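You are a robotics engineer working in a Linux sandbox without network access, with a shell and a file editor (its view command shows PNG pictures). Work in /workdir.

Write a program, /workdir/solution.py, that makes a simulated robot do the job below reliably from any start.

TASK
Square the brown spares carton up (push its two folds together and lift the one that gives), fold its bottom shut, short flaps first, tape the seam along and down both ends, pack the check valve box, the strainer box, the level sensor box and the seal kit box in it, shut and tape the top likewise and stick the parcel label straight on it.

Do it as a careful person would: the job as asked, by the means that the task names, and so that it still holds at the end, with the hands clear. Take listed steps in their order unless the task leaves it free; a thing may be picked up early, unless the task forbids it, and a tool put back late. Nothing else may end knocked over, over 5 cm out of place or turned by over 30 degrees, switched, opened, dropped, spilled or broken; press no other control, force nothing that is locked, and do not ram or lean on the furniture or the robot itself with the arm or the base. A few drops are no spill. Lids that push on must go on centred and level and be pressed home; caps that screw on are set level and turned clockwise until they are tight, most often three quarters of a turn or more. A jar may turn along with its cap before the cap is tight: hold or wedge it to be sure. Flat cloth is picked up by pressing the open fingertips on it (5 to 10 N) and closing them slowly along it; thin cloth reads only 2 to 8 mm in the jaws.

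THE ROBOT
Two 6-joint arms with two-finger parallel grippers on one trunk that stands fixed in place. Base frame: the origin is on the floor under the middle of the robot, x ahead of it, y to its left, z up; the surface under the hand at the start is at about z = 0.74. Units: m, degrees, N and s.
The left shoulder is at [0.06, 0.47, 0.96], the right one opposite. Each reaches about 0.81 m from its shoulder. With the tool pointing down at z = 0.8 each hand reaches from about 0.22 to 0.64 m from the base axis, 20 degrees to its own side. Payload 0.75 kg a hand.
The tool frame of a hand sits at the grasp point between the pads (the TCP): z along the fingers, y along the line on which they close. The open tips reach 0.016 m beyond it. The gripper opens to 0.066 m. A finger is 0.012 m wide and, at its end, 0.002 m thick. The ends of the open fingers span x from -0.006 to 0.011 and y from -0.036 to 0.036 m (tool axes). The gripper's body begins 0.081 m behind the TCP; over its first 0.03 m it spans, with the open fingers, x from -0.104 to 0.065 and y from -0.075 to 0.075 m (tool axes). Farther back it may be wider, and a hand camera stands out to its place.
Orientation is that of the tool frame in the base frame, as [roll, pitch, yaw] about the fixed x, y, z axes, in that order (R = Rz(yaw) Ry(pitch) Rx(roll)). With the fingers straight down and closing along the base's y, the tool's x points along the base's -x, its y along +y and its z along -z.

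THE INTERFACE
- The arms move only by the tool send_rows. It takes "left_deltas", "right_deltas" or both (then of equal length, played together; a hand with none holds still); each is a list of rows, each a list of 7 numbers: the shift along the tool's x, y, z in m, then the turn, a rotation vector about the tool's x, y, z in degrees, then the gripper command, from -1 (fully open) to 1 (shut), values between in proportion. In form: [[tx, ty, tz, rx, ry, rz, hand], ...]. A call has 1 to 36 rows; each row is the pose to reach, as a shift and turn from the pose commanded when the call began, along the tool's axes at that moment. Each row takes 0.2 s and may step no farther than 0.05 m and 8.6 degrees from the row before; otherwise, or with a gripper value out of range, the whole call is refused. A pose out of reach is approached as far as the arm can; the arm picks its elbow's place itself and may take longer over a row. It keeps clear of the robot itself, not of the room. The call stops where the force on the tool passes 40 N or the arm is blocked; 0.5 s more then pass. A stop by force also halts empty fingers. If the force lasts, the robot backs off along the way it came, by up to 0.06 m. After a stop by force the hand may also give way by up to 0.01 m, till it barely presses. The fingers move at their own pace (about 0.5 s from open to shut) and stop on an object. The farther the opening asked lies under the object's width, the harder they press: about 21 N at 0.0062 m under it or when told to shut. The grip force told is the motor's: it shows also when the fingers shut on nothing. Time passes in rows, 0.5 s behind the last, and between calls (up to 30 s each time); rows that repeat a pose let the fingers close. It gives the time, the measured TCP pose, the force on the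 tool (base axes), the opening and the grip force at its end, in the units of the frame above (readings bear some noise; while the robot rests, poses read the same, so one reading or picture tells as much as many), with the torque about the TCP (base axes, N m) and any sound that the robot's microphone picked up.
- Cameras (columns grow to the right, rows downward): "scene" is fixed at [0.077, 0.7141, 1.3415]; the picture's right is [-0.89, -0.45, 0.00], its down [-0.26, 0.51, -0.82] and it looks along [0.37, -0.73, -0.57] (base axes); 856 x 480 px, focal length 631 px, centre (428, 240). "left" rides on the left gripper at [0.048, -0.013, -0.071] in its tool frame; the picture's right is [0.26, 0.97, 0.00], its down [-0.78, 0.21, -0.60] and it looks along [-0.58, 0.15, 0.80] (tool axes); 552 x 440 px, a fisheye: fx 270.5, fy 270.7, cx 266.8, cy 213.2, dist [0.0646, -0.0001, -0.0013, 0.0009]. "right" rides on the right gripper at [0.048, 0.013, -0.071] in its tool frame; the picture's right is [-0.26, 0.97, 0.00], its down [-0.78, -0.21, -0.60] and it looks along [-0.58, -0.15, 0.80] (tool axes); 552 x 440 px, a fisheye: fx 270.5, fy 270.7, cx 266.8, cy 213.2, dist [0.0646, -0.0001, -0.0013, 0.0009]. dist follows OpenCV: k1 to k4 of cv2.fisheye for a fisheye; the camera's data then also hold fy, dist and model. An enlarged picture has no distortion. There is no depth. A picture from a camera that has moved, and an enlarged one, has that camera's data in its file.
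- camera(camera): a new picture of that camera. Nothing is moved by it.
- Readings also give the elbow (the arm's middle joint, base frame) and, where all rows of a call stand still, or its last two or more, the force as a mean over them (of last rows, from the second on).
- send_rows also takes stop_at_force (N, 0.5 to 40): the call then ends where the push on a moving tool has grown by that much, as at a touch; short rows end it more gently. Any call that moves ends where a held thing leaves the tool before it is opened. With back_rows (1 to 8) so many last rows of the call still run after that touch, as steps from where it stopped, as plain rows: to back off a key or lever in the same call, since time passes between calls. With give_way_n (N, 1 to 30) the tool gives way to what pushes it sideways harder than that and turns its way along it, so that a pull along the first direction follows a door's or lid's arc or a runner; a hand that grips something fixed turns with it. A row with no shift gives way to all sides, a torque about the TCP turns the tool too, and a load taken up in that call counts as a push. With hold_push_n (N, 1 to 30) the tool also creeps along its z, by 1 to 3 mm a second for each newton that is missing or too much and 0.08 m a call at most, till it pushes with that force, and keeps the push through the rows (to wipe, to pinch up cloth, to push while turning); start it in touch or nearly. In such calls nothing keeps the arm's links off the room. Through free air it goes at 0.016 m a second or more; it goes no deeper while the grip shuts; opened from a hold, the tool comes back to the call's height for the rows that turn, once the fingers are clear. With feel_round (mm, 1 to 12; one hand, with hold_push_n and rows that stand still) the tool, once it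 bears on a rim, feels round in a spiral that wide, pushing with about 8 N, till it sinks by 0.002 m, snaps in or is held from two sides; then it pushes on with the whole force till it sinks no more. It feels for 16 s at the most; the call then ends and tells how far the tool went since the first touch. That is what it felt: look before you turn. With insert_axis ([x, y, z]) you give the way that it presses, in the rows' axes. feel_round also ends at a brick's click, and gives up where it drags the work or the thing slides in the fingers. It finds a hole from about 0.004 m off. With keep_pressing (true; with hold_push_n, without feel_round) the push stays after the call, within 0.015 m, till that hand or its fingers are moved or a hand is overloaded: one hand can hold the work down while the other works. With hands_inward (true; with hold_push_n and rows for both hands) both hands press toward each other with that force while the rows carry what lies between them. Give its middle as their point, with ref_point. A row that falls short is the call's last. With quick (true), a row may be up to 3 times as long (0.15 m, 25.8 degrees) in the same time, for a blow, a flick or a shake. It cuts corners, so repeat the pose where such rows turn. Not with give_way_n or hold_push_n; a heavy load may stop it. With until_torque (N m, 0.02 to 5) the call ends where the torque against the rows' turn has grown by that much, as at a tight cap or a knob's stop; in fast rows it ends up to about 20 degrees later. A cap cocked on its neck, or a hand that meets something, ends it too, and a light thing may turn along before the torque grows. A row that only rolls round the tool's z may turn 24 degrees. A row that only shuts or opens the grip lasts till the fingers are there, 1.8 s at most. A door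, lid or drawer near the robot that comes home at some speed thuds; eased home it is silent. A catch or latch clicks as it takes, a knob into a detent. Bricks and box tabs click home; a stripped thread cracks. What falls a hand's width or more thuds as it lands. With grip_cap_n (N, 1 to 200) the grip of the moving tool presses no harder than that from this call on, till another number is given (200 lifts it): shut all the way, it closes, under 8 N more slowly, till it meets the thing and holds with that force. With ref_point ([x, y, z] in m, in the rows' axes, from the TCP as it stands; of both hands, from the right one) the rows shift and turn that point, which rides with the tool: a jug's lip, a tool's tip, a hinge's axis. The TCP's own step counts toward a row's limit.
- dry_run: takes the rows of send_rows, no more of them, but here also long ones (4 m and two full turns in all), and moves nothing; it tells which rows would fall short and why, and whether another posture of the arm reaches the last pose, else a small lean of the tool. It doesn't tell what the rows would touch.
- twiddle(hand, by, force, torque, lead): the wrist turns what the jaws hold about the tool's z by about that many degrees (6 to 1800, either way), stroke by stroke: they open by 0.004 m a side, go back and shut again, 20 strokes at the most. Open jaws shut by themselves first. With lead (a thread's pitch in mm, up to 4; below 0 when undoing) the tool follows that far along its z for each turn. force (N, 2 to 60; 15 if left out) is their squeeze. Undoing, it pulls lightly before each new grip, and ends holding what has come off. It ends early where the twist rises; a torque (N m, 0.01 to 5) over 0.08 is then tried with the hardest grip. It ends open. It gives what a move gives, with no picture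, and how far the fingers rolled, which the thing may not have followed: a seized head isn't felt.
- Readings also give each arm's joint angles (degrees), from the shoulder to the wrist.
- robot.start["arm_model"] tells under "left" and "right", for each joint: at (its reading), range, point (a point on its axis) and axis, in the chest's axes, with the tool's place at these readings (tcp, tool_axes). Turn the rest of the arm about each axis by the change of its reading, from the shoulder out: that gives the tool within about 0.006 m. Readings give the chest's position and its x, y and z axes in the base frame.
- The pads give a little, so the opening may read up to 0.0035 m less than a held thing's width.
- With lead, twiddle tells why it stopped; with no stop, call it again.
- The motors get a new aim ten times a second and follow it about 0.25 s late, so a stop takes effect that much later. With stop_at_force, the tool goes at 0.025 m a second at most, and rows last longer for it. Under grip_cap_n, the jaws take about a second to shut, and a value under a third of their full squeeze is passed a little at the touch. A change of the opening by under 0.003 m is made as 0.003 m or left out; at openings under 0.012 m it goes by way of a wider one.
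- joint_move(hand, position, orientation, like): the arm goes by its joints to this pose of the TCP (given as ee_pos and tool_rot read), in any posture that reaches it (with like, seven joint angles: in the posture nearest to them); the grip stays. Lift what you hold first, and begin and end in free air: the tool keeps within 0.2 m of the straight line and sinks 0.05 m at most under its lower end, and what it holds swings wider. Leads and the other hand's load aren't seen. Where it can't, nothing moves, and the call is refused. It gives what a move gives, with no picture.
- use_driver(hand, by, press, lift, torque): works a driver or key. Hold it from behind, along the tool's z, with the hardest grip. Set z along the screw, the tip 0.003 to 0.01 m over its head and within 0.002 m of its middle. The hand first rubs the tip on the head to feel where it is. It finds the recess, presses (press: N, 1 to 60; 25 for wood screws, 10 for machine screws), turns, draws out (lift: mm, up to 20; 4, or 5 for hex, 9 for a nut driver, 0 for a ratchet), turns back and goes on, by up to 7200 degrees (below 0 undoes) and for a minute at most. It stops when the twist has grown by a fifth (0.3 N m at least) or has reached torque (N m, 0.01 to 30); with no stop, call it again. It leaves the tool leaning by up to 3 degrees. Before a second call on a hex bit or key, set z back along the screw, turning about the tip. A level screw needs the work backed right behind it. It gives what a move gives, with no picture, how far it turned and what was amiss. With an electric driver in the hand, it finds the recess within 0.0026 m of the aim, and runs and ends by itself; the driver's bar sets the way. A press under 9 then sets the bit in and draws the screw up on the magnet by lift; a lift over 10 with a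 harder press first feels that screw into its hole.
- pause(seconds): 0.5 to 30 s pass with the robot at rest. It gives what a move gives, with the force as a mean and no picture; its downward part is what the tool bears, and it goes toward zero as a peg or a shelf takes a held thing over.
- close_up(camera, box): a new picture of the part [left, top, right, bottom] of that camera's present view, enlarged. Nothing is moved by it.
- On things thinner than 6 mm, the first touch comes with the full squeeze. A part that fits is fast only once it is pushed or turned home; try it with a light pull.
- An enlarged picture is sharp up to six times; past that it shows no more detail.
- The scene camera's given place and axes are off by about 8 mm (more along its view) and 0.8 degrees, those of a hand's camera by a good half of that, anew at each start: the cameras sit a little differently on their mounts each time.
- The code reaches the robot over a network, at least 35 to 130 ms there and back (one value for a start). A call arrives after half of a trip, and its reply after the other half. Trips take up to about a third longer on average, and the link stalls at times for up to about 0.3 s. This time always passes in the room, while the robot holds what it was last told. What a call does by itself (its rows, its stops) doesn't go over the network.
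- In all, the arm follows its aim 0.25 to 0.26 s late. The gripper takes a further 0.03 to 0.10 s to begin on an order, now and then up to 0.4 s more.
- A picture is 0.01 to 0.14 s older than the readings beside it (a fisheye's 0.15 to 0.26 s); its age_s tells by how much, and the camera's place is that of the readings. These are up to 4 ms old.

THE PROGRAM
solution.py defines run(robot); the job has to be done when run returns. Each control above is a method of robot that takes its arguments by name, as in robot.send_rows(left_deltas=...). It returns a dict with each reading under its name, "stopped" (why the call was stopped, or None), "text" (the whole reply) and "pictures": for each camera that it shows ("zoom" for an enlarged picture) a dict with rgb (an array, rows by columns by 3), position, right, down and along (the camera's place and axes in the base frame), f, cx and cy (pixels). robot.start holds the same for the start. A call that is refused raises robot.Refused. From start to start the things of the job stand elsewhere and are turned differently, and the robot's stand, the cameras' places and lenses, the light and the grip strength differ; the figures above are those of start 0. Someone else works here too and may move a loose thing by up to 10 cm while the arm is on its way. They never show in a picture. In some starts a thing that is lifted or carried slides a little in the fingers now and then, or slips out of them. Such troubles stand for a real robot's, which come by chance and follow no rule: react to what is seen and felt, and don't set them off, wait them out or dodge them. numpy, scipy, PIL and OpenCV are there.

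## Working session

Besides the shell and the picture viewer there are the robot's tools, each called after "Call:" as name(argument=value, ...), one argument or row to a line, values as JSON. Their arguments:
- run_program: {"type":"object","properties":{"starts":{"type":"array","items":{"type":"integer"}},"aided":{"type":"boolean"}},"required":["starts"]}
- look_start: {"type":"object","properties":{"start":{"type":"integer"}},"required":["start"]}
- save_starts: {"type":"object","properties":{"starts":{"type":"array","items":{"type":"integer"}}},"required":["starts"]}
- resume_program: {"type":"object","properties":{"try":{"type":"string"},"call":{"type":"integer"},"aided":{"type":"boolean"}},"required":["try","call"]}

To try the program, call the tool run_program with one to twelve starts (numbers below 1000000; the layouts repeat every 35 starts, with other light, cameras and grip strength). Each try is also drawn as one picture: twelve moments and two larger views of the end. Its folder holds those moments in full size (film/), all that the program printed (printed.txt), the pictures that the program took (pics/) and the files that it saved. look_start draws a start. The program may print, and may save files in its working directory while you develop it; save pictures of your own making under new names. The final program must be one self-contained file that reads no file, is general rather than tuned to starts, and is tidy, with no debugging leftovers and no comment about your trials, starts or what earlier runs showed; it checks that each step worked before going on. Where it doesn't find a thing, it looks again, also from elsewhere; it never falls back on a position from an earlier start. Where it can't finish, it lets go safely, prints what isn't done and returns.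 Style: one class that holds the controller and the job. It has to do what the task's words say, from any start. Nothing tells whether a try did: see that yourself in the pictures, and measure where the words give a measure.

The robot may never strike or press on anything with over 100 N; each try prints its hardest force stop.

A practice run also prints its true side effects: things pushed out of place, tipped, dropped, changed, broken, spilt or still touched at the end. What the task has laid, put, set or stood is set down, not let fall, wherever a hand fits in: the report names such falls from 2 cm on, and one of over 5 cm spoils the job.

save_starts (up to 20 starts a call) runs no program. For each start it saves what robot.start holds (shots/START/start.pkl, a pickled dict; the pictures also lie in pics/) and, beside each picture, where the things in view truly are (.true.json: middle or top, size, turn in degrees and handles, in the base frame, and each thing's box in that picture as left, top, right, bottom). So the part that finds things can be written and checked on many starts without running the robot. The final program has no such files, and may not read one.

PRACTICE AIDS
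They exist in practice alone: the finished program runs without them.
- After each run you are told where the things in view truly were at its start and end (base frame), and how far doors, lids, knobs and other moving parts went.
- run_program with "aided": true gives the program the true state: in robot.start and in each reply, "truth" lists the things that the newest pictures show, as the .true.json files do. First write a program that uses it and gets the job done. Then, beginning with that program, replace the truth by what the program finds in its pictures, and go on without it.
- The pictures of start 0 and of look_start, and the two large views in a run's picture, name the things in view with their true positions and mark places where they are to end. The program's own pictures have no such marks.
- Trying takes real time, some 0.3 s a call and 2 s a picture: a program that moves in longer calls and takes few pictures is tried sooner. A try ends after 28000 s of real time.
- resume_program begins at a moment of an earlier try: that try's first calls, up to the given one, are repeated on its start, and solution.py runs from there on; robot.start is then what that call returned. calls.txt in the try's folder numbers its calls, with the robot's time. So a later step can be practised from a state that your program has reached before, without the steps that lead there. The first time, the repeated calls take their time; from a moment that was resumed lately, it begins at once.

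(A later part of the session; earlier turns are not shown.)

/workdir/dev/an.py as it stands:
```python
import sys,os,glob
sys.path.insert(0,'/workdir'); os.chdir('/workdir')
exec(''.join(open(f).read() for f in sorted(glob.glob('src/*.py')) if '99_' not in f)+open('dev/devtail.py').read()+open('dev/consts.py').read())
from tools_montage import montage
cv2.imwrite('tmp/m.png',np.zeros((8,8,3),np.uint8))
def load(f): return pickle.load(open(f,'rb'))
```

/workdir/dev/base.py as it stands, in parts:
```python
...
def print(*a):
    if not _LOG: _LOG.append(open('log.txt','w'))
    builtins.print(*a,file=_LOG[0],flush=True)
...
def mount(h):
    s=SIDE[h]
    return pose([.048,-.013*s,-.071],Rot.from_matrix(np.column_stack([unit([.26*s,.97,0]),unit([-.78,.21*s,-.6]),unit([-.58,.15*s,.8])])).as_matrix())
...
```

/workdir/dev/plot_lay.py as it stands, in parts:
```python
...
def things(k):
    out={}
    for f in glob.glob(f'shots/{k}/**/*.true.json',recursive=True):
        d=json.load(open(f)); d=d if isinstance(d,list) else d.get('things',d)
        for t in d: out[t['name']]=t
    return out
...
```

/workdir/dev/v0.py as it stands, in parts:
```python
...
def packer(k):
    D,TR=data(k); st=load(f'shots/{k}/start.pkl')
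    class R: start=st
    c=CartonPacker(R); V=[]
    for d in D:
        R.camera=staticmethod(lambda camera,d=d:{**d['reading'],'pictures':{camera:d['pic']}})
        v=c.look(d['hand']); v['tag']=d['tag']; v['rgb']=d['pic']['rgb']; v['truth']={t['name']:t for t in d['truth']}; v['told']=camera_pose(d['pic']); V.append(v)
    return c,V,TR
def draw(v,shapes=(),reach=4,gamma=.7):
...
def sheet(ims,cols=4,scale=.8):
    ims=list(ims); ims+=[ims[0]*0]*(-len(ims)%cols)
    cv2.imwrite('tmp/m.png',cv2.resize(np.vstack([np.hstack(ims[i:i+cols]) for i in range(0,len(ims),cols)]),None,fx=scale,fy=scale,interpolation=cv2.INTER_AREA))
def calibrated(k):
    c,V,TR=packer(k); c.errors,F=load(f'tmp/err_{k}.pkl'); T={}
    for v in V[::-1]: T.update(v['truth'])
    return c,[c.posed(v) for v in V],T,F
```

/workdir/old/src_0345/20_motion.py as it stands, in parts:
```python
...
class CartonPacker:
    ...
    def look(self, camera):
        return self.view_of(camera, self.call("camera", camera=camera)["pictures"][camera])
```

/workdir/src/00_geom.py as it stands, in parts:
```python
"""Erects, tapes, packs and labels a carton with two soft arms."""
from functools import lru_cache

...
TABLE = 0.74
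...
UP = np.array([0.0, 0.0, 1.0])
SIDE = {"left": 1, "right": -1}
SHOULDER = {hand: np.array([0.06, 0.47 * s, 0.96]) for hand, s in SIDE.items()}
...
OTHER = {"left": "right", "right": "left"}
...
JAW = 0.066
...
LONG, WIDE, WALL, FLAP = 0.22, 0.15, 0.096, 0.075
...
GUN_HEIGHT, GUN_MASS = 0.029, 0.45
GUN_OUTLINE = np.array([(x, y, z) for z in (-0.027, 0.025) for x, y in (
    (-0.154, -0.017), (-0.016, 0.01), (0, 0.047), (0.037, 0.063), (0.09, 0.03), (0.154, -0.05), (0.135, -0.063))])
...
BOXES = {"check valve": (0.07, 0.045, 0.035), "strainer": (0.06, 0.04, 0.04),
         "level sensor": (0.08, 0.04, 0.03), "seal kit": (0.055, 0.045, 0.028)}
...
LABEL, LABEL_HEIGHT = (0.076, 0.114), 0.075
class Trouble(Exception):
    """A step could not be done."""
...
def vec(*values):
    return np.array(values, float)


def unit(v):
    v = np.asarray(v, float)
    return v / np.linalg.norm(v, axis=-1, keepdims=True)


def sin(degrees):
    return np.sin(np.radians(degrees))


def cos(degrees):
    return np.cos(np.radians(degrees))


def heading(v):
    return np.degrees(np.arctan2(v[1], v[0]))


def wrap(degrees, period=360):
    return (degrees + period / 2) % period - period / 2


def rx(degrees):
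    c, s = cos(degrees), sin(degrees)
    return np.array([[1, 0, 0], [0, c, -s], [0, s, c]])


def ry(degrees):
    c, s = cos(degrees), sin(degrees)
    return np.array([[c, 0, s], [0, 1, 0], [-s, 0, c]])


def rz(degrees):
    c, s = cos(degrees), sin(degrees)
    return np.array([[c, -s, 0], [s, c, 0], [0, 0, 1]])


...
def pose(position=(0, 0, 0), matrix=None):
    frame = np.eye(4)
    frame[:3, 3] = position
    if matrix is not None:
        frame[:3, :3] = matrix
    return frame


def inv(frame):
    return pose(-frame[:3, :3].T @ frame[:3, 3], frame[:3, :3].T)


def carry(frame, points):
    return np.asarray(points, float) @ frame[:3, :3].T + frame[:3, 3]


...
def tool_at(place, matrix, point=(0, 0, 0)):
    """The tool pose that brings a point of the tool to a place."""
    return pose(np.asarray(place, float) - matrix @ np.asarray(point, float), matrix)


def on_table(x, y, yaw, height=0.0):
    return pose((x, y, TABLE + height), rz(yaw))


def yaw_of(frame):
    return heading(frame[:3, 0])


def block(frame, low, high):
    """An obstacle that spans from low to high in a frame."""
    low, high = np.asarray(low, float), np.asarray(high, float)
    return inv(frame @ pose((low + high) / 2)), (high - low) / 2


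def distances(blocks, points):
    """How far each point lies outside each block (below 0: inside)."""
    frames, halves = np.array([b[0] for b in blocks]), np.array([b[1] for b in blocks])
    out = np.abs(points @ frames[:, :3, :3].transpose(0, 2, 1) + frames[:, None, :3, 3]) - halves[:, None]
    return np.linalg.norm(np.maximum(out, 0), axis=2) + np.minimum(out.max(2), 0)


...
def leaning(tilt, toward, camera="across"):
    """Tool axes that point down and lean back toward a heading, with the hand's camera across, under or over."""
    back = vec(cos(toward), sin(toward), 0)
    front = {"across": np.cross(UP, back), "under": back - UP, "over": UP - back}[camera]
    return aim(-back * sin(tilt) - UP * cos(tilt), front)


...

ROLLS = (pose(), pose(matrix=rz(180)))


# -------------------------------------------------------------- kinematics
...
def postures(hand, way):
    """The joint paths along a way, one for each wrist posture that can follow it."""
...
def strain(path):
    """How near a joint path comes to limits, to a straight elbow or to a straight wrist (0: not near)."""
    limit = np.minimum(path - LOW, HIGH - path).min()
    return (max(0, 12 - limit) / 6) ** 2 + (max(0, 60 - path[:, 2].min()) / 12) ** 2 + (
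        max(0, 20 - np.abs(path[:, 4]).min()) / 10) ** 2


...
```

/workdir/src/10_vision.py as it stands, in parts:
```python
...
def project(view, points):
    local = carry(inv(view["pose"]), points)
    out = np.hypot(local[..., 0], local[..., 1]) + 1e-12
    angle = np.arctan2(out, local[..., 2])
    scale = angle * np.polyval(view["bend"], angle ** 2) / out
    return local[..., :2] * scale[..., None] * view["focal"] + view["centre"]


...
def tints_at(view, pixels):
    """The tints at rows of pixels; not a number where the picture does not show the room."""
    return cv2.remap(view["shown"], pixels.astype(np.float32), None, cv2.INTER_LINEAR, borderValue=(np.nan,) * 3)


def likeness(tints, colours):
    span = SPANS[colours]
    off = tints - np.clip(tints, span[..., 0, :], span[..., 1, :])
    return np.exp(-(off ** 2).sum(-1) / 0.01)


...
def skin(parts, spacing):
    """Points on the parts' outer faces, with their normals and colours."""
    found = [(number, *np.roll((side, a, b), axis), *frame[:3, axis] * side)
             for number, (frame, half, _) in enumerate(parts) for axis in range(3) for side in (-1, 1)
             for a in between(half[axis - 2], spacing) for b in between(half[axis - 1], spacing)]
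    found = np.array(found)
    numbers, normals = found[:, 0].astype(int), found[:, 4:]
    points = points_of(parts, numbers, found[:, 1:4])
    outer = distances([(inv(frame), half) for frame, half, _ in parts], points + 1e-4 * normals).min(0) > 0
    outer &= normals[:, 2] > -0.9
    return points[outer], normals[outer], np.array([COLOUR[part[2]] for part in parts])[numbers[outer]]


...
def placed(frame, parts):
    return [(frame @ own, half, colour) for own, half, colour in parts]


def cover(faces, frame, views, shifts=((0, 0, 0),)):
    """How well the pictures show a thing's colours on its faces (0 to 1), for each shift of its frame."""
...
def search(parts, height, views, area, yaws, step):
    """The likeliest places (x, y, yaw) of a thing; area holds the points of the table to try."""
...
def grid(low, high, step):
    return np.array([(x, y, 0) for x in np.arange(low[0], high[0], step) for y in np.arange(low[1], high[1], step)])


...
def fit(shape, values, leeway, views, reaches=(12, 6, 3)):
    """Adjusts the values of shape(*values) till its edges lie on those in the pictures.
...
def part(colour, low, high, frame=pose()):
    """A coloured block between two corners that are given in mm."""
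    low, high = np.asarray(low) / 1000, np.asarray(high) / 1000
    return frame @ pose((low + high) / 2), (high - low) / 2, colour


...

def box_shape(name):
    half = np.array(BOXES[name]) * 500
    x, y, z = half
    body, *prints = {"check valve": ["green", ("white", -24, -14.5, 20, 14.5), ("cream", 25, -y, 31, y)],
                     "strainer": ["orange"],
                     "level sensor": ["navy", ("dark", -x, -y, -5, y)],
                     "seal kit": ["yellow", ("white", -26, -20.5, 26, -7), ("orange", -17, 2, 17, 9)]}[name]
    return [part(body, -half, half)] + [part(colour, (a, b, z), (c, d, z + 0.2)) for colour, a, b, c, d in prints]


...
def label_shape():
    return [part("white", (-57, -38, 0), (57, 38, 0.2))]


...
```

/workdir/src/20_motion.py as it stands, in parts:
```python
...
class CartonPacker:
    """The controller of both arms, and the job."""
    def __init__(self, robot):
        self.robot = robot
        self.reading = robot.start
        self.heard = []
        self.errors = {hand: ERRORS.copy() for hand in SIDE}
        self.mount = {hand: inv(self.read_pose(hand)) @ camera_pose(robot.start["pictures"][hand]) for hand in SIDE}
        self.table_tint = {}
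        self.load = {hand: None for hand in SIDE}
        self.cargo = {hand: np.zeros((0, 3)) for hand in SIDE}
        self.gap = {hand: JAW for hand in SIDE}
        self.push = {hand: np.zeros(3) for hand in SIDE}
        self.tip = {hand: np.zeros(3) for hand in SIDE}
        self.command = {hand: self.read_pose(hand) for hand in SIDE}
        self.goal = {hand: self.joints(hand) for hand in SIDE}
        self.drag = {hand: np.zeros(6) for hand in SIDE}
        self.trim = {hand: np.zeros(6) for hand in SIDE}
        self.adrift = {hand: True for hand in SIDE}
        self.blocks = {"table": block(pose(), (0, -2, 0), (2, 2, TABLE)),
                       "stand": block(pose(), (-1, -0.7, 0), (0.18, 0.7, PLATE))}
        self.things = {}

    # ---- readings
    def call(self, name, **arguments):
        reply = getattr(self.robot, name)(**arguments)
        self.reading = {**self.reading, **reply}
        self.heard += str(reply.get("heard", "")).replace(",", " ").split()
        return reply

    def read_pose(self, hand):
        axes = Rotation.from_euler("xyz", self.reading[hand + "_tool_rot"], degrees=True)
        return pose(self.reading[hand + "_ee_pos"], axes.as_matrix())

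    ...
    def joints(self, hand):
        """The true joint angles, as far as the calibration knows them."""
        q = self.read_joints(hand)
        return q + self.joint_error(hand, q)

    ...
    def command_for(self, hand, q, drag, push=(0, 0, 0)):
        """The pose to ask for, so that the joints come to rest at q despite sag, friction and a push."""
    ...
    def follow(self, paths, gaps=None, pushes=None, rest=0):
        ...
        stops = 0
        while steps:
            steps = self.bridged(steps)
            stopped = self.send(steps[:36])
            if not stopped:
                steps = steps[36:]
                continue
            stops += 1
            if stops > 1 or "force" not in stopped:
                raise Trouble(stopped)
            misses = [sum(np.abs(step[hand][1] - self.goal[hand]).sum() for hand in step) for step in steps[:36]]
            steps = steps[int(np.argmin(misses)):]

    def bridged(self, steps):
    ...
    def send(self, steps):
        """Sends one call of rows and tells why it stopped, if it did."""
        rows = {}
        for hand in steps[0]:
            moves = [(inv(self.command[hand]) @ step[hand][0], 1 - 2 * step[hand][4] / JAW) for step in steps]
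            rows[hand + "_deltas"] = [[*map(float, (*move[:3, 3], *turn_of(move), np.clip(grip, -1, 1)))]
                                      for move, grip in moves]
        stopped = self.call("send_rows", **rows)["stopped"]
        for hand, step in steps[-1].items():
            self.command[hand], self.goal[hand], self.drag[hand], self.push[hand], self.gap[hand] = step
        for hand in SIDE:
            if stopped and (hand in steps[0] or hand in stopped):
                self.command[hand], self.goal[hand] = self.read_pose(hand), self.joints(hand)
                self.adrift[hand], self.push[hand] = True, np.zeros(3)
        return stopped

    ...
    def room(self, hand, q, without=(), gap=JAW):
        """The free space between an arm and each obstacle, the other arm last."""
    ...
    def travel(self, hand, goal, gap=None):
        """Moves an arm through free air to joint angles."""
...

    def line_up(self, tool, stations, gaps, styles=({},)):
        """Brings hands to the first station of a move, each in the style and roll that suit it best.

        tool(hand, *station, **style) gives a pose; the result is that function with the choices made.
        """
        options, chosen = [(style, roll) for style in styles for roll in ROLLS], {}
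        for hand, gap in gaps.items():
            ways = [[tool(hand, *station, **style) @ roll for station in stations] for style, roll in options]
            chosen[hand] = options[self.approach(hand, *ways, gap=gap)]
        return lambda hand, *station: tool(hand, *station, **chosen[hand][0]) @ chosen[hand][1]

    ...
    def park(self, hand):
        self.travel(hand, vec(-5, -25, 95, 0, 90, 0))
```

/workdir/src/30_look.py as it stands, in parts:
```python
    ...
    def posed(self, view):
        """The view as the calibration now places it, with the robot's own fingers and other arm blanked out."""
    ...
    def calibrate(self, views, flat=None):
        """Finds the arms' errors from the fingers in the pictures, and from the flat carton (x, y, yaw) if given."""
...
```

```bash
cd /workdir && cp -r src old/src_0410 && python3 - <<'E'
import re
def sub(f,a,b,n=1):
    s=open(f).read(); assert s.count(a)>=1,(f,a); open(f,'w').write(s.replace(a,b) if n==0 else s.replace(a,b,n))
g='src/00_geom.py'
sub(g,'from functools import lru_cache','from functools import lru_cache, partial')
sub(g,'''def block(frame''','''def apart(a, b):
    """How far a thing's rim has moved between two of its frames."""
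    return np.linalg.norm(a[:2, 3] - b[:2, 3]) + abs(wrap(yaw_of(a) - yaw_of(b))) / 1000


def block(frame''')
v='src/10_vision.py'
sub(v,'''    outer &= normals[:, 2] > -0.9
    return points[outer]''','''    outer = np.flatnonzero(outer & (normals[:, 2] > -0.9))
    outer = outer[np.unique(np.round(np.hstack([points / spacing, normals])[outer]), axis=0, return_index=True)[1]]
    return points[outer]''')
sub(v,'''def box_shape(name):''','''def tube_shape(angle):
    """The carton lying on its front wall, with its ends raised by an angle."""
    wall = partial(part, "card", (-108, -123.5, 0), (108, 123.5, 3))
    end = partial(part, "card", (-1.5, -119, 0), (1.5, 119, 150))
    return [wall(), wall(pose((-WIDE * cos(angle), 0, WIDE * sin(angle)))),
            *(end(pose((x, 0, 0.0015), ry(angle - 90))) for x in (-0.1115, 0.1115))]


def standing_shape(shut, shear, near, far, short):
    """The carton on end, with the long and short flaps at its upper end folded in by these angles."""
    parts = []
    for s, angle in ((1, near), (-1, far)):
        side = pose((s * 0.075 * sin(shear), s * 0.075 * cos(shear), shut - 0.002))
        end = pose((s * 0.1115, 0, shut - 0.005), rz(-shear))
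        parts += [part("card", (-111, -1.5, 3 - 1000 * shut), (111, 1.5, 0), side),
                  part("card", (-108, -1.5, 0), (108, 1.5, 75), side @ pose(matrix=rx(s * angle))),
                  part("card", (-1.5, -75, 6 - 1000 * shut), (1.5, 75, 0), end),
                  part("card", (-1.5, -71, 0), (1.5, 71, 73), end @ pose(matrix=ry(-s * short)))]
    return parts


def box_shape(name):''')
s=open(v).read().rstrip('\n')+'''


# For each thing: its shape, the height of its frame over the table and the step of a search for it.
MODELS = {"carton": (flat_shape, 0, 0.025), "leaflet": (leaflet_shape, 0, 0.025),
          "label": (feeder_shape, LABEL_HEIGHT, 0.018), "gun": (gun_shape, GUN_HEIGHT, 0.014),
          **{name: (partial(box_shape, name), size[2] / 2, 0.009) for name, size in BOXES.items()}}
FORM_LEEWAY = {tube_shape: (12,), standing_shape: (0.0001, 3, 6, 6, 5)}
BULK = {"gun": GUN_OUTLINE, "leaflet": np.array([(0, -0.215, 0), (0.2, 0.215, 0.265)])}
'''
open(v,'w').write(s)
m='src/20_motion.py'
sub(m,'''        self.things = {}
''','''        self.things, self.forms, self.models = {}, dict.fromkeys(MODELS, ()), dict(MODELS)
''')
sub(m,'''            if stops > 1 or "force" not in stopped:
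                raise Trouble(stopped)
            misses = [sum(np.abs(step[hand][1] - self.goal[hand]).sum() for hand in step) for step in steps[:36]]
            steps = steps[int(np.argmin(misses)):]
''','''            if stops > 1 or "force" not in stopped and "reach" not in stopped:
                raise Trouble(stopped)
            misses = [sum(np.abs(step[hand][1] - self.goal[hand]).sum() for hand in step) for step in steps[:36]]
            steps = steps[int(np.argmin(misses)) + 2 * ("reach" in stopped):]
''')
sub(m,'''        stopped = self.call("send_rows", **rows)["stopped"]
''','''        reply = self.call("send_rows", **rows)
        stopped = reply["stopped"] or next((key for key in reply if "out of reach" in key), None)
''')
sub(m,'''                self.command[hand], self.goal[hand] = self.read_pose(hand), self.joints(hand)
                self.adrift[hand], self.push[hand] = True, np.zeros(3)
''','''                self.goal[hand], self.adrift[hand], self.push[hand] = self.joints(hand), True, np.zeros(3)
                self.command[hand] = self.read_pose(hand) if reply["stopped"] else self.command_for(
                    hand, self.goal[hand], self.drag[hand])
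''')
sub(m,'''    def line_up(self, tool, stations, gaps, styles=({},)):
        """Brings hands to the first station of a move, each in the style and roll that suit it best.

        tool(hand, *station, **style) gives a pose; the result is that function with the choices made.
        """
        options, chosen = [(style, roll) for style in styles for roll in ROLLS], {}
        for hand, gap in gaps.items():
            ways = [[tool(hand, *station, **style) @ roll for station in stations] for style, roll in options]
            chosen[hand] = options[self.approach(hand, *ways, gap=gap)]
        return lambda''','''    def line_up(self, name, tool, stations, gaps, styles=({},)):
        """Brings hands to the first station of a move on a thing, each in the style and roll that suit it best.

        tool(hand, *station, **style) gives a pose; the result is that function with the choices made.
        """
        options, chosen = [(style, roll) for style in styles for roll in ROLLS], {}

        def approach():
            for hand, gap in gaps.items():
                ways = [[tool(hand, *station, **style) @ roll for station in stations] for style, roll in options]
                chosen[hand] = options[self.approach(hand, *ways, gap=gap, without=(name,))]

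        self.close_in(name, gaps, approach)
        return lambda''')
open('src/35_find.py','w').write('''
    def sighting(self, hand, target, distance, axes):
        """The tool pose from which the hand's camera sees a point over the fingertips."""
        return tool_at(target, axes, self.mount[hand][:3, 3] + unit((-0.36, 0, 0.93)) * distance)

    def look_at(self, hand, target, distance, toward=None, tilts=(10, 25, 40)):
        toward = heading(SHOULDER[hand] - target) if toward is None else toward
        views = [(far, tilt, swing) for far in (1, 1.25) for tilt in tilts for swing in (0, -25, 25)]
        ways = [[self.sighting(hand, target, distance * far, leaning(tilt, toward + swing, "under"))]
                for far, tilt, swing in views]
        costs = [far + abs(tilt - tilts[0]) / 60 + abs(swing) / 80 for far, tilt, swing in views]
        self.approach(hand, *ways, gap=JAW, costs=costs, without=())
        return self.look(hand)

    def overview(self, hands):
        """Pictures of the table from high up."""
        views = []
        for hand in hands:
            for x in (0.3, 0.49):
                self.approach(hand, [pose((x, 0.28 * SIDE[hand] - 0.08, 1.08), leaning(0, 180, "under"))], gap=JAW)
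                views.append(self.look(hand))
        return views

    def varied_views(self, hand, target, count=6):
        """Pictures of a point from postures that differ as much as can be."""
        tools = [self.sighting(hand, target, distance, leaning(tilt, toward) @ rz(roll))
                 for tilt, distance in ((10, 0.36), (25, 0.25), (35, 0.45), (45, 0.33), (60, 0.27), (60, 0.45))
                 for toward in range(0, 360, 30) for roll in range(0, 360, 60)]
        options = np.array([q for tool in tools if tool[0, 3] > 0.22 for q, in postures(hand, [tool])
                            if abs(q[3]) < 110 and q[0] > -5 and q[2] < 135 and strain(q[None]) < 0.1
                            and self.room(hand, q).min() > 0.02])
        chosen, weights, views = [self.goal[hand]], vec(1, 2, 2, 0.5, 1, 0.4), []
        for _ in range(count):
            chosen.append(options[cdist(options * weights, chosen * weights).min(1).argmax()])
        del chosen[0]
        while chosen:
            self.travel(hand, chosen.pop(np.abs(chosen - self.goal[hand]).max(1).argmin()))
            views.append(self.look(hand))
        return views

    # ---- finding things

    @property
    def carton(self):
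        return self.things["carton"]

    def note(self, name, frame, form=None):
        """Notes where a thing is, and the room that it takes."""
        self.things[name], self.forms[name] = frame, self.forms[name] if form is None else form
        parts = self.models[name][0](*self.forms[name])
        corners = BULK.get(name, np.vstack([carry(own, CORNERS * half) for own, half, _ in parts]))
        self.blocks[name] = block(frame, corners.min(0), corners.max(0))

    def expect_carton(self, frame, shape, *form):
        self.models["carton"] = (shape, *MODELS["carton"][1:])
        self.note("carton", frame, form)

    def judge(self, name, guess, views):
        """Fits a thing to the pictures from a guess (x, y, yaw). Gives how well they agree, its frame and its form."""
        shape, height, step = self.models[name]

        def parts(x, y, yaw, rise, *form):
            return placed(on_table(x, y, yaw, height + rise), shape(*form))

        nearest = min(np.linalg.norm(view["pose"][:3, 3] - on_table(*guess, height)[:3, 3]) for view in views)
        reaches = [reach for reach in (24, 12, 6) if reach < 6 or reach * nearest < 330 * step] + [4, 3]
        values, met, _ = fit(parts, (*guess, 0, *self.forms[name]), (step, step, 8, 0.003, *FORM_LEEWAY.get(shape, ())),
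                             views, reaches)
        return (met * cover(skin(parts(*values), step / 2), pose(), views)[0],
                on_table(*values[:3], height + values[3]), tuple(values[4:]))

    def recognise(self, name, views, anywhere=False):
        """Searches pictures for a thing, near its last place or anywhere. Notes it and tells if it was found."""
        shape, height, step = self.models[name]
        area, yaws, found = grid((0.2, -0.85), (0.9, 0.65), step), np.arange(0, 360, 15.0), []
        if name in self.things:
            last = self.things[name]
            found.append(self.judge(name, (*last[:2, 3], yaw_of(last)), views))
            area = area[anywhere | (np.linalg.norm(area[:, :2] - last[:2, 3], axis=1) < 0.13)]
        if name in ("carton", "leaflet"):
            yaws = np.arange(-45, 46, 7.5) + (yaw_of(last) if found else 90 * (name == "carton"))
        if not found or found[0][0] < 0.55:
            others = [self.blocks[other] for other in self.things if other != name and other not in (*BOXES, "gun")]
            level = area + UP * (TABLE + 0.005)
            area = area[(distances([self.tabletop], level)[0] < 0) & (distances(others + [self.blocks["stand"]], level).min(0) > 0.008)]
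            found += [self.judge(name, guess, views) for guess in search(shape(*self.forms[name]), height, views, area, yaws, step)]
        score, frame, form = max(found, key=lambda one: one[0], default=(0, None, None))
        if score > 0.2:
            self.note(name, frame, form)
        return score > 0.2

    def inspect(self, name, *hands):
        """Finds a thing from places that show it well."""
        for distance in (1, 1.4):
            if name not in self.things:
                break
            middle, half = inv(self.blocks[name][0])[:3, 3], self.blocks[name][1]
            views = [self.look_at(hand, middle, distance * (0.17 + np.linalg.norm(half))) for hand in hands]
            if self.recognise(name, views):
                return views
        views = self.overview(hands)
        if not self.recognise(name, views, anywhere=True):
            raise Trouble(f"the {name} is nowhere to be seen")
        return views

    def close_in(self, name, hands, approach):
        """Approaches a thing and looks at it again, till it is found where it was expected."""
        for _ in range(4):
            expected, result = self.things[name], approach()
            seen = self.recognise(name, [self.look(hand) for hand in hands])
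            if not seen:
                self.inspect(name, *hands)
            if apart(expected, self.things[name]) < 0.025:
                return result if seen else approach()
        raise Trouble(f"the {name} does not stay in its place")

    def outline_table(self, views):
        cells = grid((0.1, -1), (1.1, 0.8), 0.008) + UP * TABLE
        green = np.array([likeness(tints_at(view, project(view, cells[None]))[0], 0) for view in views])
        cells = cells[np.nansum(green, 0) > 0.5 * np.isfinite(green).sum(0) + 0.3]
        middle, size, yaw = cv2.minAreaRect(np.float32(cells[:, :2]))
        self.tabletop = block(on_table(*middle, yaw), (*-vec(*size) / 2, -1), (*vec(*size) / 2, 1))

    def survey(self):
        """Calibrates both arms on the flat carton, and finds the table's outline and all that lies on it."""
        self.blocks["unknown"] = block(pose(), (0, -1, 0), (1, 1, TABLE + 0.08))
        self.blocks["far"] = block(pose(), (0.62, -1, 0), (1, 1, 1.05))
        for _ in range(3):
            views = self.overview(SIDE)
            self.calibrate(views)
            self.outline_table(views)
            if not self.recognise("carton", views, anywhere=True):
                continue
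            for hand in SIDE:
                self.park(OTHER[hand])
                views += self.varied_views(hand, carry(self.carton, (-0.075, 0, 0)))
            self.note("carton", self.calibrate(views, (*self.carton[:2, 3], yaw_of(self.carton))))
            if self.judge("carton", (*self.carton[:2, 3], yaw_of(self.carton)), views)[0] > 0.65:
                break
        else:
            raise Trouble("the flat carton is not seen well enough to calibrate the arms")
        self.park("right")
        self.outline_table(views)
        for name in list(MODELS)[1:]:
            if not (self.recognise(name, views[:4], True) or self.recognise(name, views, True)):
                self.inspect(name, *SIDE)
        del self.blocks["unknown"], self.blocks["far"]
''')
sub(g,'''ROLLS = (pose(), pose(matrix=rz(180)))
''','''ROLLS = (pose(), pose(matrix=rz(180)))
CORNERS = np.array([(x, y, z) for x in (-1, 1) for y in (-1, 1) for z in (-1, 1)])
''')
E
cat > dev/t2.py <<'E'
exec(open('/workdir/dev/v0.py').read())
TN={'carton':('brown spares carton',180),'label':('parcel label',-90),'gun':('blue tape gun',0),'leaflet':('carton leaflet',90),**{n:(n+' box',0) for n in BOXES}}
S=[]
J=CartonPacker.judge
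def judge(s,*a):
    r=J(s,*a); S.append(r); return r
CartonPacker.judge=judge
def err(c,n,T,G):
    if TN[n][0] not in T or n not in c.things: return '?'
    t=T[TN[n][0]]; e=inv(G@on_table(*t['centre'][:2],t['yaw']+TN[n][1],MODELS[n][1])@pose((-.0965*(n=='leaflet'),0,0)))@c.things[n]
    return f"{e[0,3]*1000:.0f},{e[1,3]*1000:.0f},{e[2,3]*1000:.0f},{wrap(yaw_of(e),180 if n=='strainer' else 360):.0f}"
def one(c,n,V,T,G,any):
    S.clear(); t0=time.time(); ok=c.recognise(n,V,any); S.sort(key=lambda r:-r[0]); alt=max([r[0] for r in S if apart(r[1],S[0][1])>.025 and(n!='strainer' or apart(r[1]@ROLLS[1],S[0][1])>.025)]+[0])
    return ok,f" |{n[:4]} {err(c,n,T,G) if ok else 'NO'} {S[0][0]*100 if S else 0:.0f}/{alt*100:.0f} {time.time()-t0:.0f}s"
for k in map(int,sys.argv[1:]):
    c,V,TR=packer(k); T={}
    for v in V[::-1]: T.update(v['truth'])
    T={**TR,**T}; W=V[:4]; c.calibrate(W); c.outline_table(W); ok,o=one(c,'carton',W,T,pose(),True); o=f'{k}'+o
    C=[v for v in V if v['tag']=='cal']; W+=[c.posed(v) for v in C[:6]+C[8:14 if k not in(0,2,18,19,27,31) else 9]]
    c.note('carton',c.calibrate(W,(*c.carton[:2,3],yaw_of(c.carton)))); o+=f" cal {err(c,'carton',T,pose())} {c.judge('carton',(*c.carton[:2,3],yaw_of(c.carton)),W)[0]*100:.0f}"
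    t=T['brown spares carton']; G=c.carton@inv(on_table(*t['centre'][:2],t['yaw']+180)); c.outline_table(W)
    o+=f" table {carry(inv(c.tabletop[0]),CORNERS[::2]*c.tabletop[1])[:,:2].round(2).tolist()}\n   "
    for n in list(MODELS)[1:]:
        ok,x=one(c,n,W[:4],T,G,True); o+=x
        if not ok: o+=one(c,n,W,T,G,True)[1]
    o+='\n   '
    for v in V:
        n={'pinch':'label'}.get(v['tag'],v['tag'])
        if n in MODELS and not(n=='gun' and k in(0,2,18,19,27,31)): o+=one(c,n,[c.posed(v)],{**T,**v['truth']},G,False)[1]
    print(o,flush=True)
E
export OMP_NUM_THREADS=1; (timeout 550 python3 dev/t2.py 0 4 11 19 27 33 > tmp/a.txt 2>&1 &) ; timeout 550 python3 dev/t2.py 2 8 18 21 31 34; sleep 15; cat tmp/a.txt
```

```text
2 |cart 16,-17,6,-2 47/9 1s cal 2,7,0,0 91 table [[1.0, -0.9], [0.27, -0.9], [1.0, 0.5], [0.27, 0.5]]
    |leaf ? 39/14 0s |labe -1,1,-1,-0 55/30 1s |gun -0,1,-1,0 70/49 1s |chec -1,1,0,2 30/27 1s |stra -1,-2,-1,0 58/18 1s |leve -0,-1,-0,0 55/17 1s |seal -0,-0,-1,-1 34/11 1s
    |chec 0,-0,2,0 41/24 0s |stra -1,-1,-2,-0 55/14 0s |seal 1,-2,-1,0 46/5 0s |labe -14,-0,-8,1 37/26 0s |labe -17,0,-6,-1 55/39 0s
8 |cart -4,-10,-5,0 70/30 1s cal -2,2,0,-0 90 table [[0.97, -0.95], [0.22, -0.95], [0.97, 0.44], [0.22, 0.44]]
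    |leaf -0,-4,3,-0 49/12 1s |labe 1,2,-1,-0 54/25 1s |gun -1,0,-0,-0 60/46 1s |chec NO 12/9 1s |chec NO 14/14 22s |stra -1,-1,1,-3 54/12 1s |leve -1,-1,1,0 53/24 1s |seal -0,3,-1,1 47/13 1s
    |gun -1,1,3,-1 61/0 0s |chec -1,2,0,-1 45/0 1s |stra -1,-3,0,-1 57/0 0s |leve -2,-1,-1,-1 59/0 0s |seal -0,4,0,0 54/13 0s |labe 0,4,-2,0 55/24 0s
18 |cart 1,-11,-0,-0 75/20 1s cal -3,3,0,0 84 table [[0.22, -1.0], [0.22, 0.45], [0.99, -1.0], [0.99, 0.45]]
    |leaf -4,-3,0,0 49/23 0s |labe -0,-0,-1,-0 67/27 1s |gun 57,-20,1,113 56/41 1s |chec NO 13/10 1s |chec NO 9/8 12s |stra 1,-2,1,1 59/22 1s |leve -2,-0,0,-0 52/19 1s |seal 0,0,1,-1 40/14 1s
    |stra 1,-2,2,-1 57/0 0s |leve -0,1,0,0 42/6 0s |seal 2,-2,1,0 39/8 0s |labe -15,-2,-3,-0 49/28 0s |labe -13,-3,-1,0 47/29 0s
21 |cart -7,4,-2,-0 76/32 1s cal 0,6,0,-0 91 table [[0.22, -0.85], [0.22, 0.54], [0.96, -0.85], [0.96, 0.54]]
    |leaf 0,1,1,1 61/24 1s |labe 0,-0,-1,0 44/31 1s |gun 54,-26,1,95 39/38 1s |chec 552,-23,0,-33 22/5 1s |stra -0,-0,1,-2 56/23 1s |leve -2,2,-1,-1 54/20 1s |seal 0,-0,-0,0 31/10 1s
    |gun 20,42,2,-67 56/50 1s |chec 490,-30,-1,146 23/22 0s |stra 1,-0,-2,0 46/7 0s |leve -1,0,-2,1 51/11 0s |seal -0,0,-1,1 50/14 0s |labe -12,1,-5,0 45/23 0s |labe -14,-0,-4,-1 49/27 0s
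31 |cart -4,4,1,-2 48/22 1s cal -2,3,0,-0 94 table [[0.98, -0.96], [0.22, -0.96], [0.98, 0.45], [0.22, 0.45]]
    |leaf ? 45/25 1s |labe -1,0,-2,-0 56/30 1s |gun 1,0,-1,1 46/31 1s |chec -3,-1,0,6 24/6 1s |stra 0,-2,-0,-1 54/16 1s |leve 2,1,0,-1 68/20 1s |seal 1,-1,-0,-1 44/13 1s
    |chec NO 10/6 0s |stra -0,-1,-0,-0 56/8 0s |leve 3,-0,-1,-0 54/8 0s |seal 2,-0,-1,0 32/3 0s |labe -11,2,-6,-1 43/29 0s |labe -13,0,-3,-1 44/28 0s
34 |cart -9,-4,-4,0 54/24 1s cal 3,6,0,-0 95 table [[1.0, -0.86], [0.27, -0.86], [1.0, 0.54], [0.27, 0.54]]
    |leaf 3,-1,-2,0 60/15 1s |labe -2,1,-3,-1 49/34 1s |gun 6,-0,-1,1 59/42 1s |chec -3,-0,0,-0 37/13 1s |stra 1,-1,1,-2 59/18 1s |leve 0,2,-3,-0 54/16 1s |seal 1,-1,-1,-1 37/17 1s
    |gun 7,3,3,0 60/0 0s |chec 2,-2,1,0 39/24 0s |stra 1,0,-1,-1 57/0 0s |leve 0,1,-4,-1 49/10 0s |seal 3,-0,-2,1 46/11 0s |labe -14,0,-11,-0 40/34 0s |labe -18,4,-8,1 39/32 0s
0 |cart -10,3,-2,-0 54/27 1s cal -1,1,0,-0 72 table [[0.91, -0.85], [0.18, -0.84], [0.93, 0.54], [0.2, 0.55]]
    |leaf -4,-2,-2,0 48/15 1s |labe 1,3,-2,-0 60/22 1s |gun 0,1,-3,0 65/50 2s |chec -1,-1,0,1 41/17 1s |stra 1,0,1,-1 57/14 1s |leve -3,1,-1,-2 58/19 2s |seal -3,1,-1,-2 39/8 1s
    |chec -1,-1,1,-0 41/24 0s |stra 1,-0,-2,-0 60/0 0s |leve -2,1,-2,-1 59/0 0s |seal -3,-1,-0,-0 51/12 0s |labe 0,2,-3,-0 63/0 0s |labe -14,2,-3,-1 49/35 0s
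4 |cart 15,-2,6,-1 43/20 1s cal -6,2,0,-0 93 table [[1.0, -0.92], [0.26, -0.91], [1.01, 0.48], [0.27, 0.49]]
    |leaf -0,-2,0,0 63/0 0s |labe -3,3,-3,-1 62/34 1s |gun 59,-21,0,111 48/47 1s |chec -1,-2,-1,-1 41/17 1s |stra 3,3,-1,0 57/19 1s |leve 5,-2,-0,-1 61/12 1s |seal 0,5,-2,0 32/6 1s
    |gun 15,41,1,-69 47/43 1s |chec 1,-3,0,-0 44/29 0s |stra 2,4,-2,-1 56/0 0s |leve 3,-3,-3,-1 55/25 0s |seal -1,6,-1,-0 46/14 0s |labe -14,3,-6,-1 40/22 0s |labe -16,5,-4,-2 47/33 0s
11 |cart 23,3,-0,0 50/8 1s cal -5,4,0,-0 81 table [[1.0, -0.87], [0.26, -0.87], [1.02, 0.54], [0.28, 0.54]]
    |leaf NO 9/0 1s |leaf -1,-3,-2,-0 45/14 5s |labe 1,4,1,-1 58/21 1s |gun 25,-27,-1,63 42/40 1s |chec 2,0,1,0 33/13 1s |stra -0,-2,1,-2 64/13 1s |leve 1,-3,0,-2 58/18 1s |seal 2,-0,0,0 39/8 1s
    |gun 3,35,-2,-53 50/49 1s |stra -1,-3,0,-1 55/18 0s |leve 0,-3,-2,-0 46/28 0s |seal 3,-1,-1,0 43/7 0s |labe -14,4,-5,-1 42/32 0s |labe -16,5,-3,-0 52/27 0s
19 |cart -8,-6,-2,-3 47/21 1s cal 0,0,0,-0 94 table [[1.07, -0.9], [0.32, -0.9], [1.07, 0.5], [0.32, 0.5]]
    |leaf ? 56/31 1s |labe -2,-0,-3,-0 57/26 1s |gun 58,-22,-1,108 58/43 1s |chec -1,-1,-0,-2 39/11 1s |stra -0,-1,1,5 50/10 1s |leve 1,1,-1,-1 58/19 1s |seal -1,2,-1,-1 32/5 1s
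    |chec 0,0,3,0 42/29 0s |stra -0,-0,-0,-1 57/0 0s |leve 3,1,-2,-0 52/24 0s |seal 1,2,-0,1 52/10 0s |labe -12,1,-6,-0 37/25 0s |labe -14,1,-3,-0 47/25 0s
27 |cart -16,-10,1,-2 68/33 1s cal 4,4,0,0 91 table [[0.96, -0.9], [0.21, -0.9], [0.96, 0.5], [0.21, 0.5]]
    |leaf -1,1,1,1 49/12 1s |labe -1,-1,-3,1 62/28 1s |gun 4,2,0,1 57/43 1s |chec -1,-0,-2,1 43/7 1s |stra 1,-1,0,-1 57/13 1s |leve 1,0,-2,1 61/20 1s |seal 0,1,-1,-1 54/18 1s
    |chec 1,-0,2,1 42/27 0s |stra 3,1,-0,0 60/0 0s |leve -0,-0,-2,-0 51/29 0s |seal 2,2,-1,-0 56/0 0s |labe -1,1,-5,0 50/27 0s |labe -15,2,-5,-0 55/37 0s
33 |cart 27,5,2,-3 35/5 1s cal -1,2,0,0 87 table [[0.97, -0.9], [0.22, -0.9], [0.97, 0.5], [0.22, 0.5]]
    |leaf ? 46/23 1s |labe -1,3,-1,-1 52/37 1s |gun 45,-24,-3,87 47/42 1s |chec 0,2,0,2 43/10 1s |stra -2,1,0,-2 63/16 1s |leve 1,0,2,1 60/18 1s |seal -0,2,3,1 30/5 1s
    |gun 12,-16,-1,32 54/49 1s |chec -1,1,2,0 42/24 0s |stra -2,1,-2,-0 55/9 0s |leve -1,-1,-2,-0 58/0 0s |labe 0,2,-3,-0 60/0 0s |labe -15,3,-3,-1 58/0 0s
```

```bash
cd /workdir && export OMP_NUM_THREADS=1 && cat > tmp/q.py <<'E'
exec(open('/workdir/dev/v0.py').read())
ims=[]
for k,tag in ((4,'label'),(34,'label'),(4,'pinch'),(31,'check valve'),(8,'check valve'),(21,'check valve')):
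    c,V,T,F=calibrated(k); t=T['brown spares carton']; G=F@inv(on_table(*t['centre'][:2],t['yaw']+180))
    v=[v for v in V if v['tag']==tag][0]; n='label' if tag in('label','pinch') else tag; t=v['truth'].get('parcel label' if n=='label' else n+' box') or T[n+' box']; print(t)
    ims.append(draw(v,[placed(G@on_table(*t['centre'][:2],t['yaw']-90*(n=='label'),MODELS[n][1]),MODELS[n][0]())]))
sheet(ims,3,1.1)
E
timeout 100 python3 tmp/q.py
```

```text
{'name': 'parcel label', 'centre': [0.577, 0.225, 0.815], 'size': [0.076, 0.114, 0.0], 'yaw': -81.0, 'tilt': 0, 'foot_top_z': [0.814, 0.816]}
{'name': 'parcel label', 'centre': [0.627, 0.192, 0.815], 'size': [0.076, 0.114, 0.0], 'yaw': -89.0, 'tilt': 0, 'foot_top_z': [0.814, 0.816]}
{'name': 'parcel label', 'centre': [0.577, 0.225, 0.815], 'size': [0.076, 0.114, 0.0], 'yaw': -81.0, 'tilt': 0, 'foot_top_z': [0.814, 0.816]}
{'name': 'check valve box', 'centre': [0.215, 0.107, 0.757], 'size': [0.07, 0.045, 0.035], 'yaw': -136.0, 'tilt': 1, 'foot_top_z': [0.739, 0.776]}
{'name': 'check valve box', 'centre': [0.294, 0.027, 0.757], 'size': [0.07, 0.045, 0.035], 'yaw': -85.0, 'tilt': 0, 'foot_top_z': [0.74, 0.775]}
{'name': 'check valve box', 'centre': [0.398, 0.332, 0.757], 'size': [0.07, 0.045, 0.035], 'yaw': -56.0, 'tilt': 0, 'foot_top_z': [0.74, 0.775]}
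```

View /workdir/tmp/m.png

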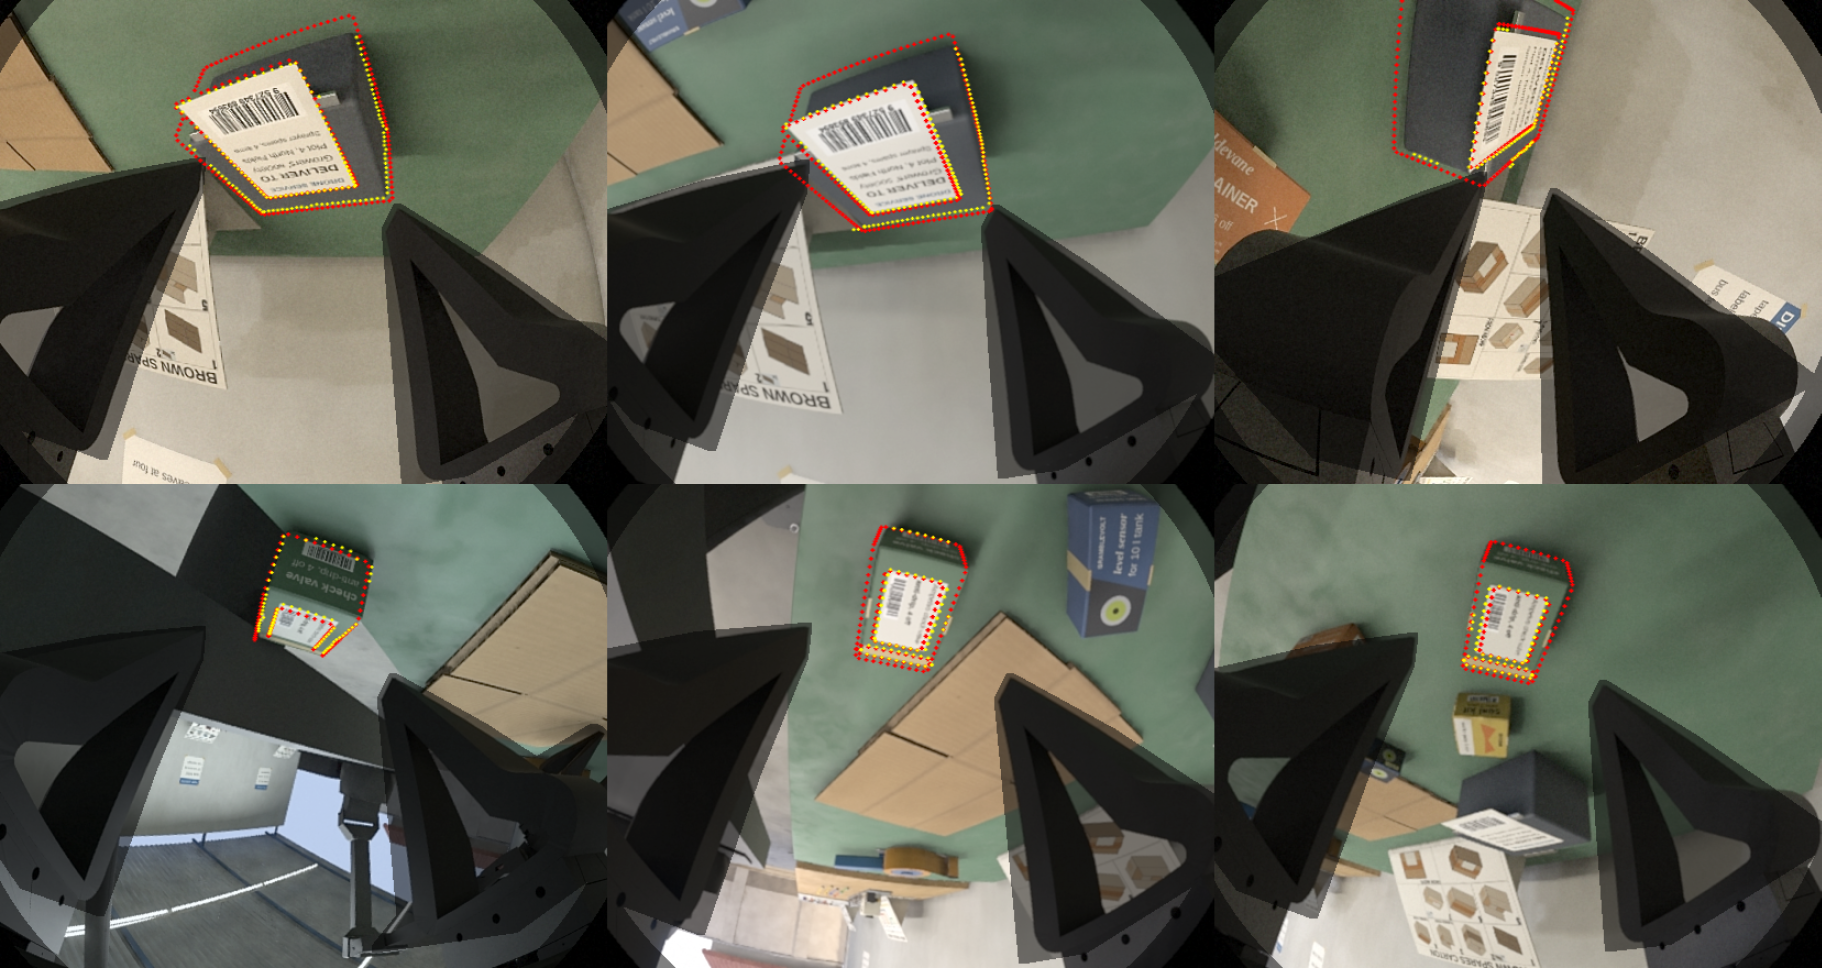

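```bash
cd /workdir && export OMP_NUM_THREADS=1 && cat > tmp/q.py <<'E'
exec(open('/workdir/dev/v0.py').read())
for k in (4,34,19,21,11):
    c,V,T,F=calibrated(k); t=T['brown spares carton']; G=F@inv(on_table(*t['centre'][:2],t['yaw']+180))
    W=[v for v in V if v['tag'] in('label','pinch')]+V[2:4]; t=T['parcel label']; L=G@on_table(*t['centre'][:2],t['yaw']-90,.075)
    x,met,d=fit(lambda x,y,z,a,f,b,w,top:placed(L@pose((x,y,z),rz(a)),label_shape()+[part('dark',(b,-w,-75),(f,w,top))]),(0,0,0,0,15,-85,60,-2),(.004,.004,.003,2,8,5,4,2),W,(8,5,3,3))
    print(k,x,met)
E
timeout 100 python3 tmp/q.py
```

```text
4 [ -0.0032   0.0034  -0.0021  -0.4779  22.356  -83.5987  59.2821  -2.4902] 0.8785046728971962
34 [ -0.0004  -0.001   -0.0023  -0.4291  21.9194 -84.1557  59.5805  -2.461 ] 0.8937282229965157
19 [  0.0012  -0.      -0.0004   0.0027  21.7664 -84.295   58.711   -2.8666] 0.9258620689655173
21 [  0.0004  -0.0006  -0.0003   0.3015  22.4342 -83.6856  58.7865  -1.855 ] 0.8926829268292683
11 [  0.0001   0.0036   0.0006  -0.9692  20.0447 -86.9923  60.1957  -4.2371] 0.774294670846395
```

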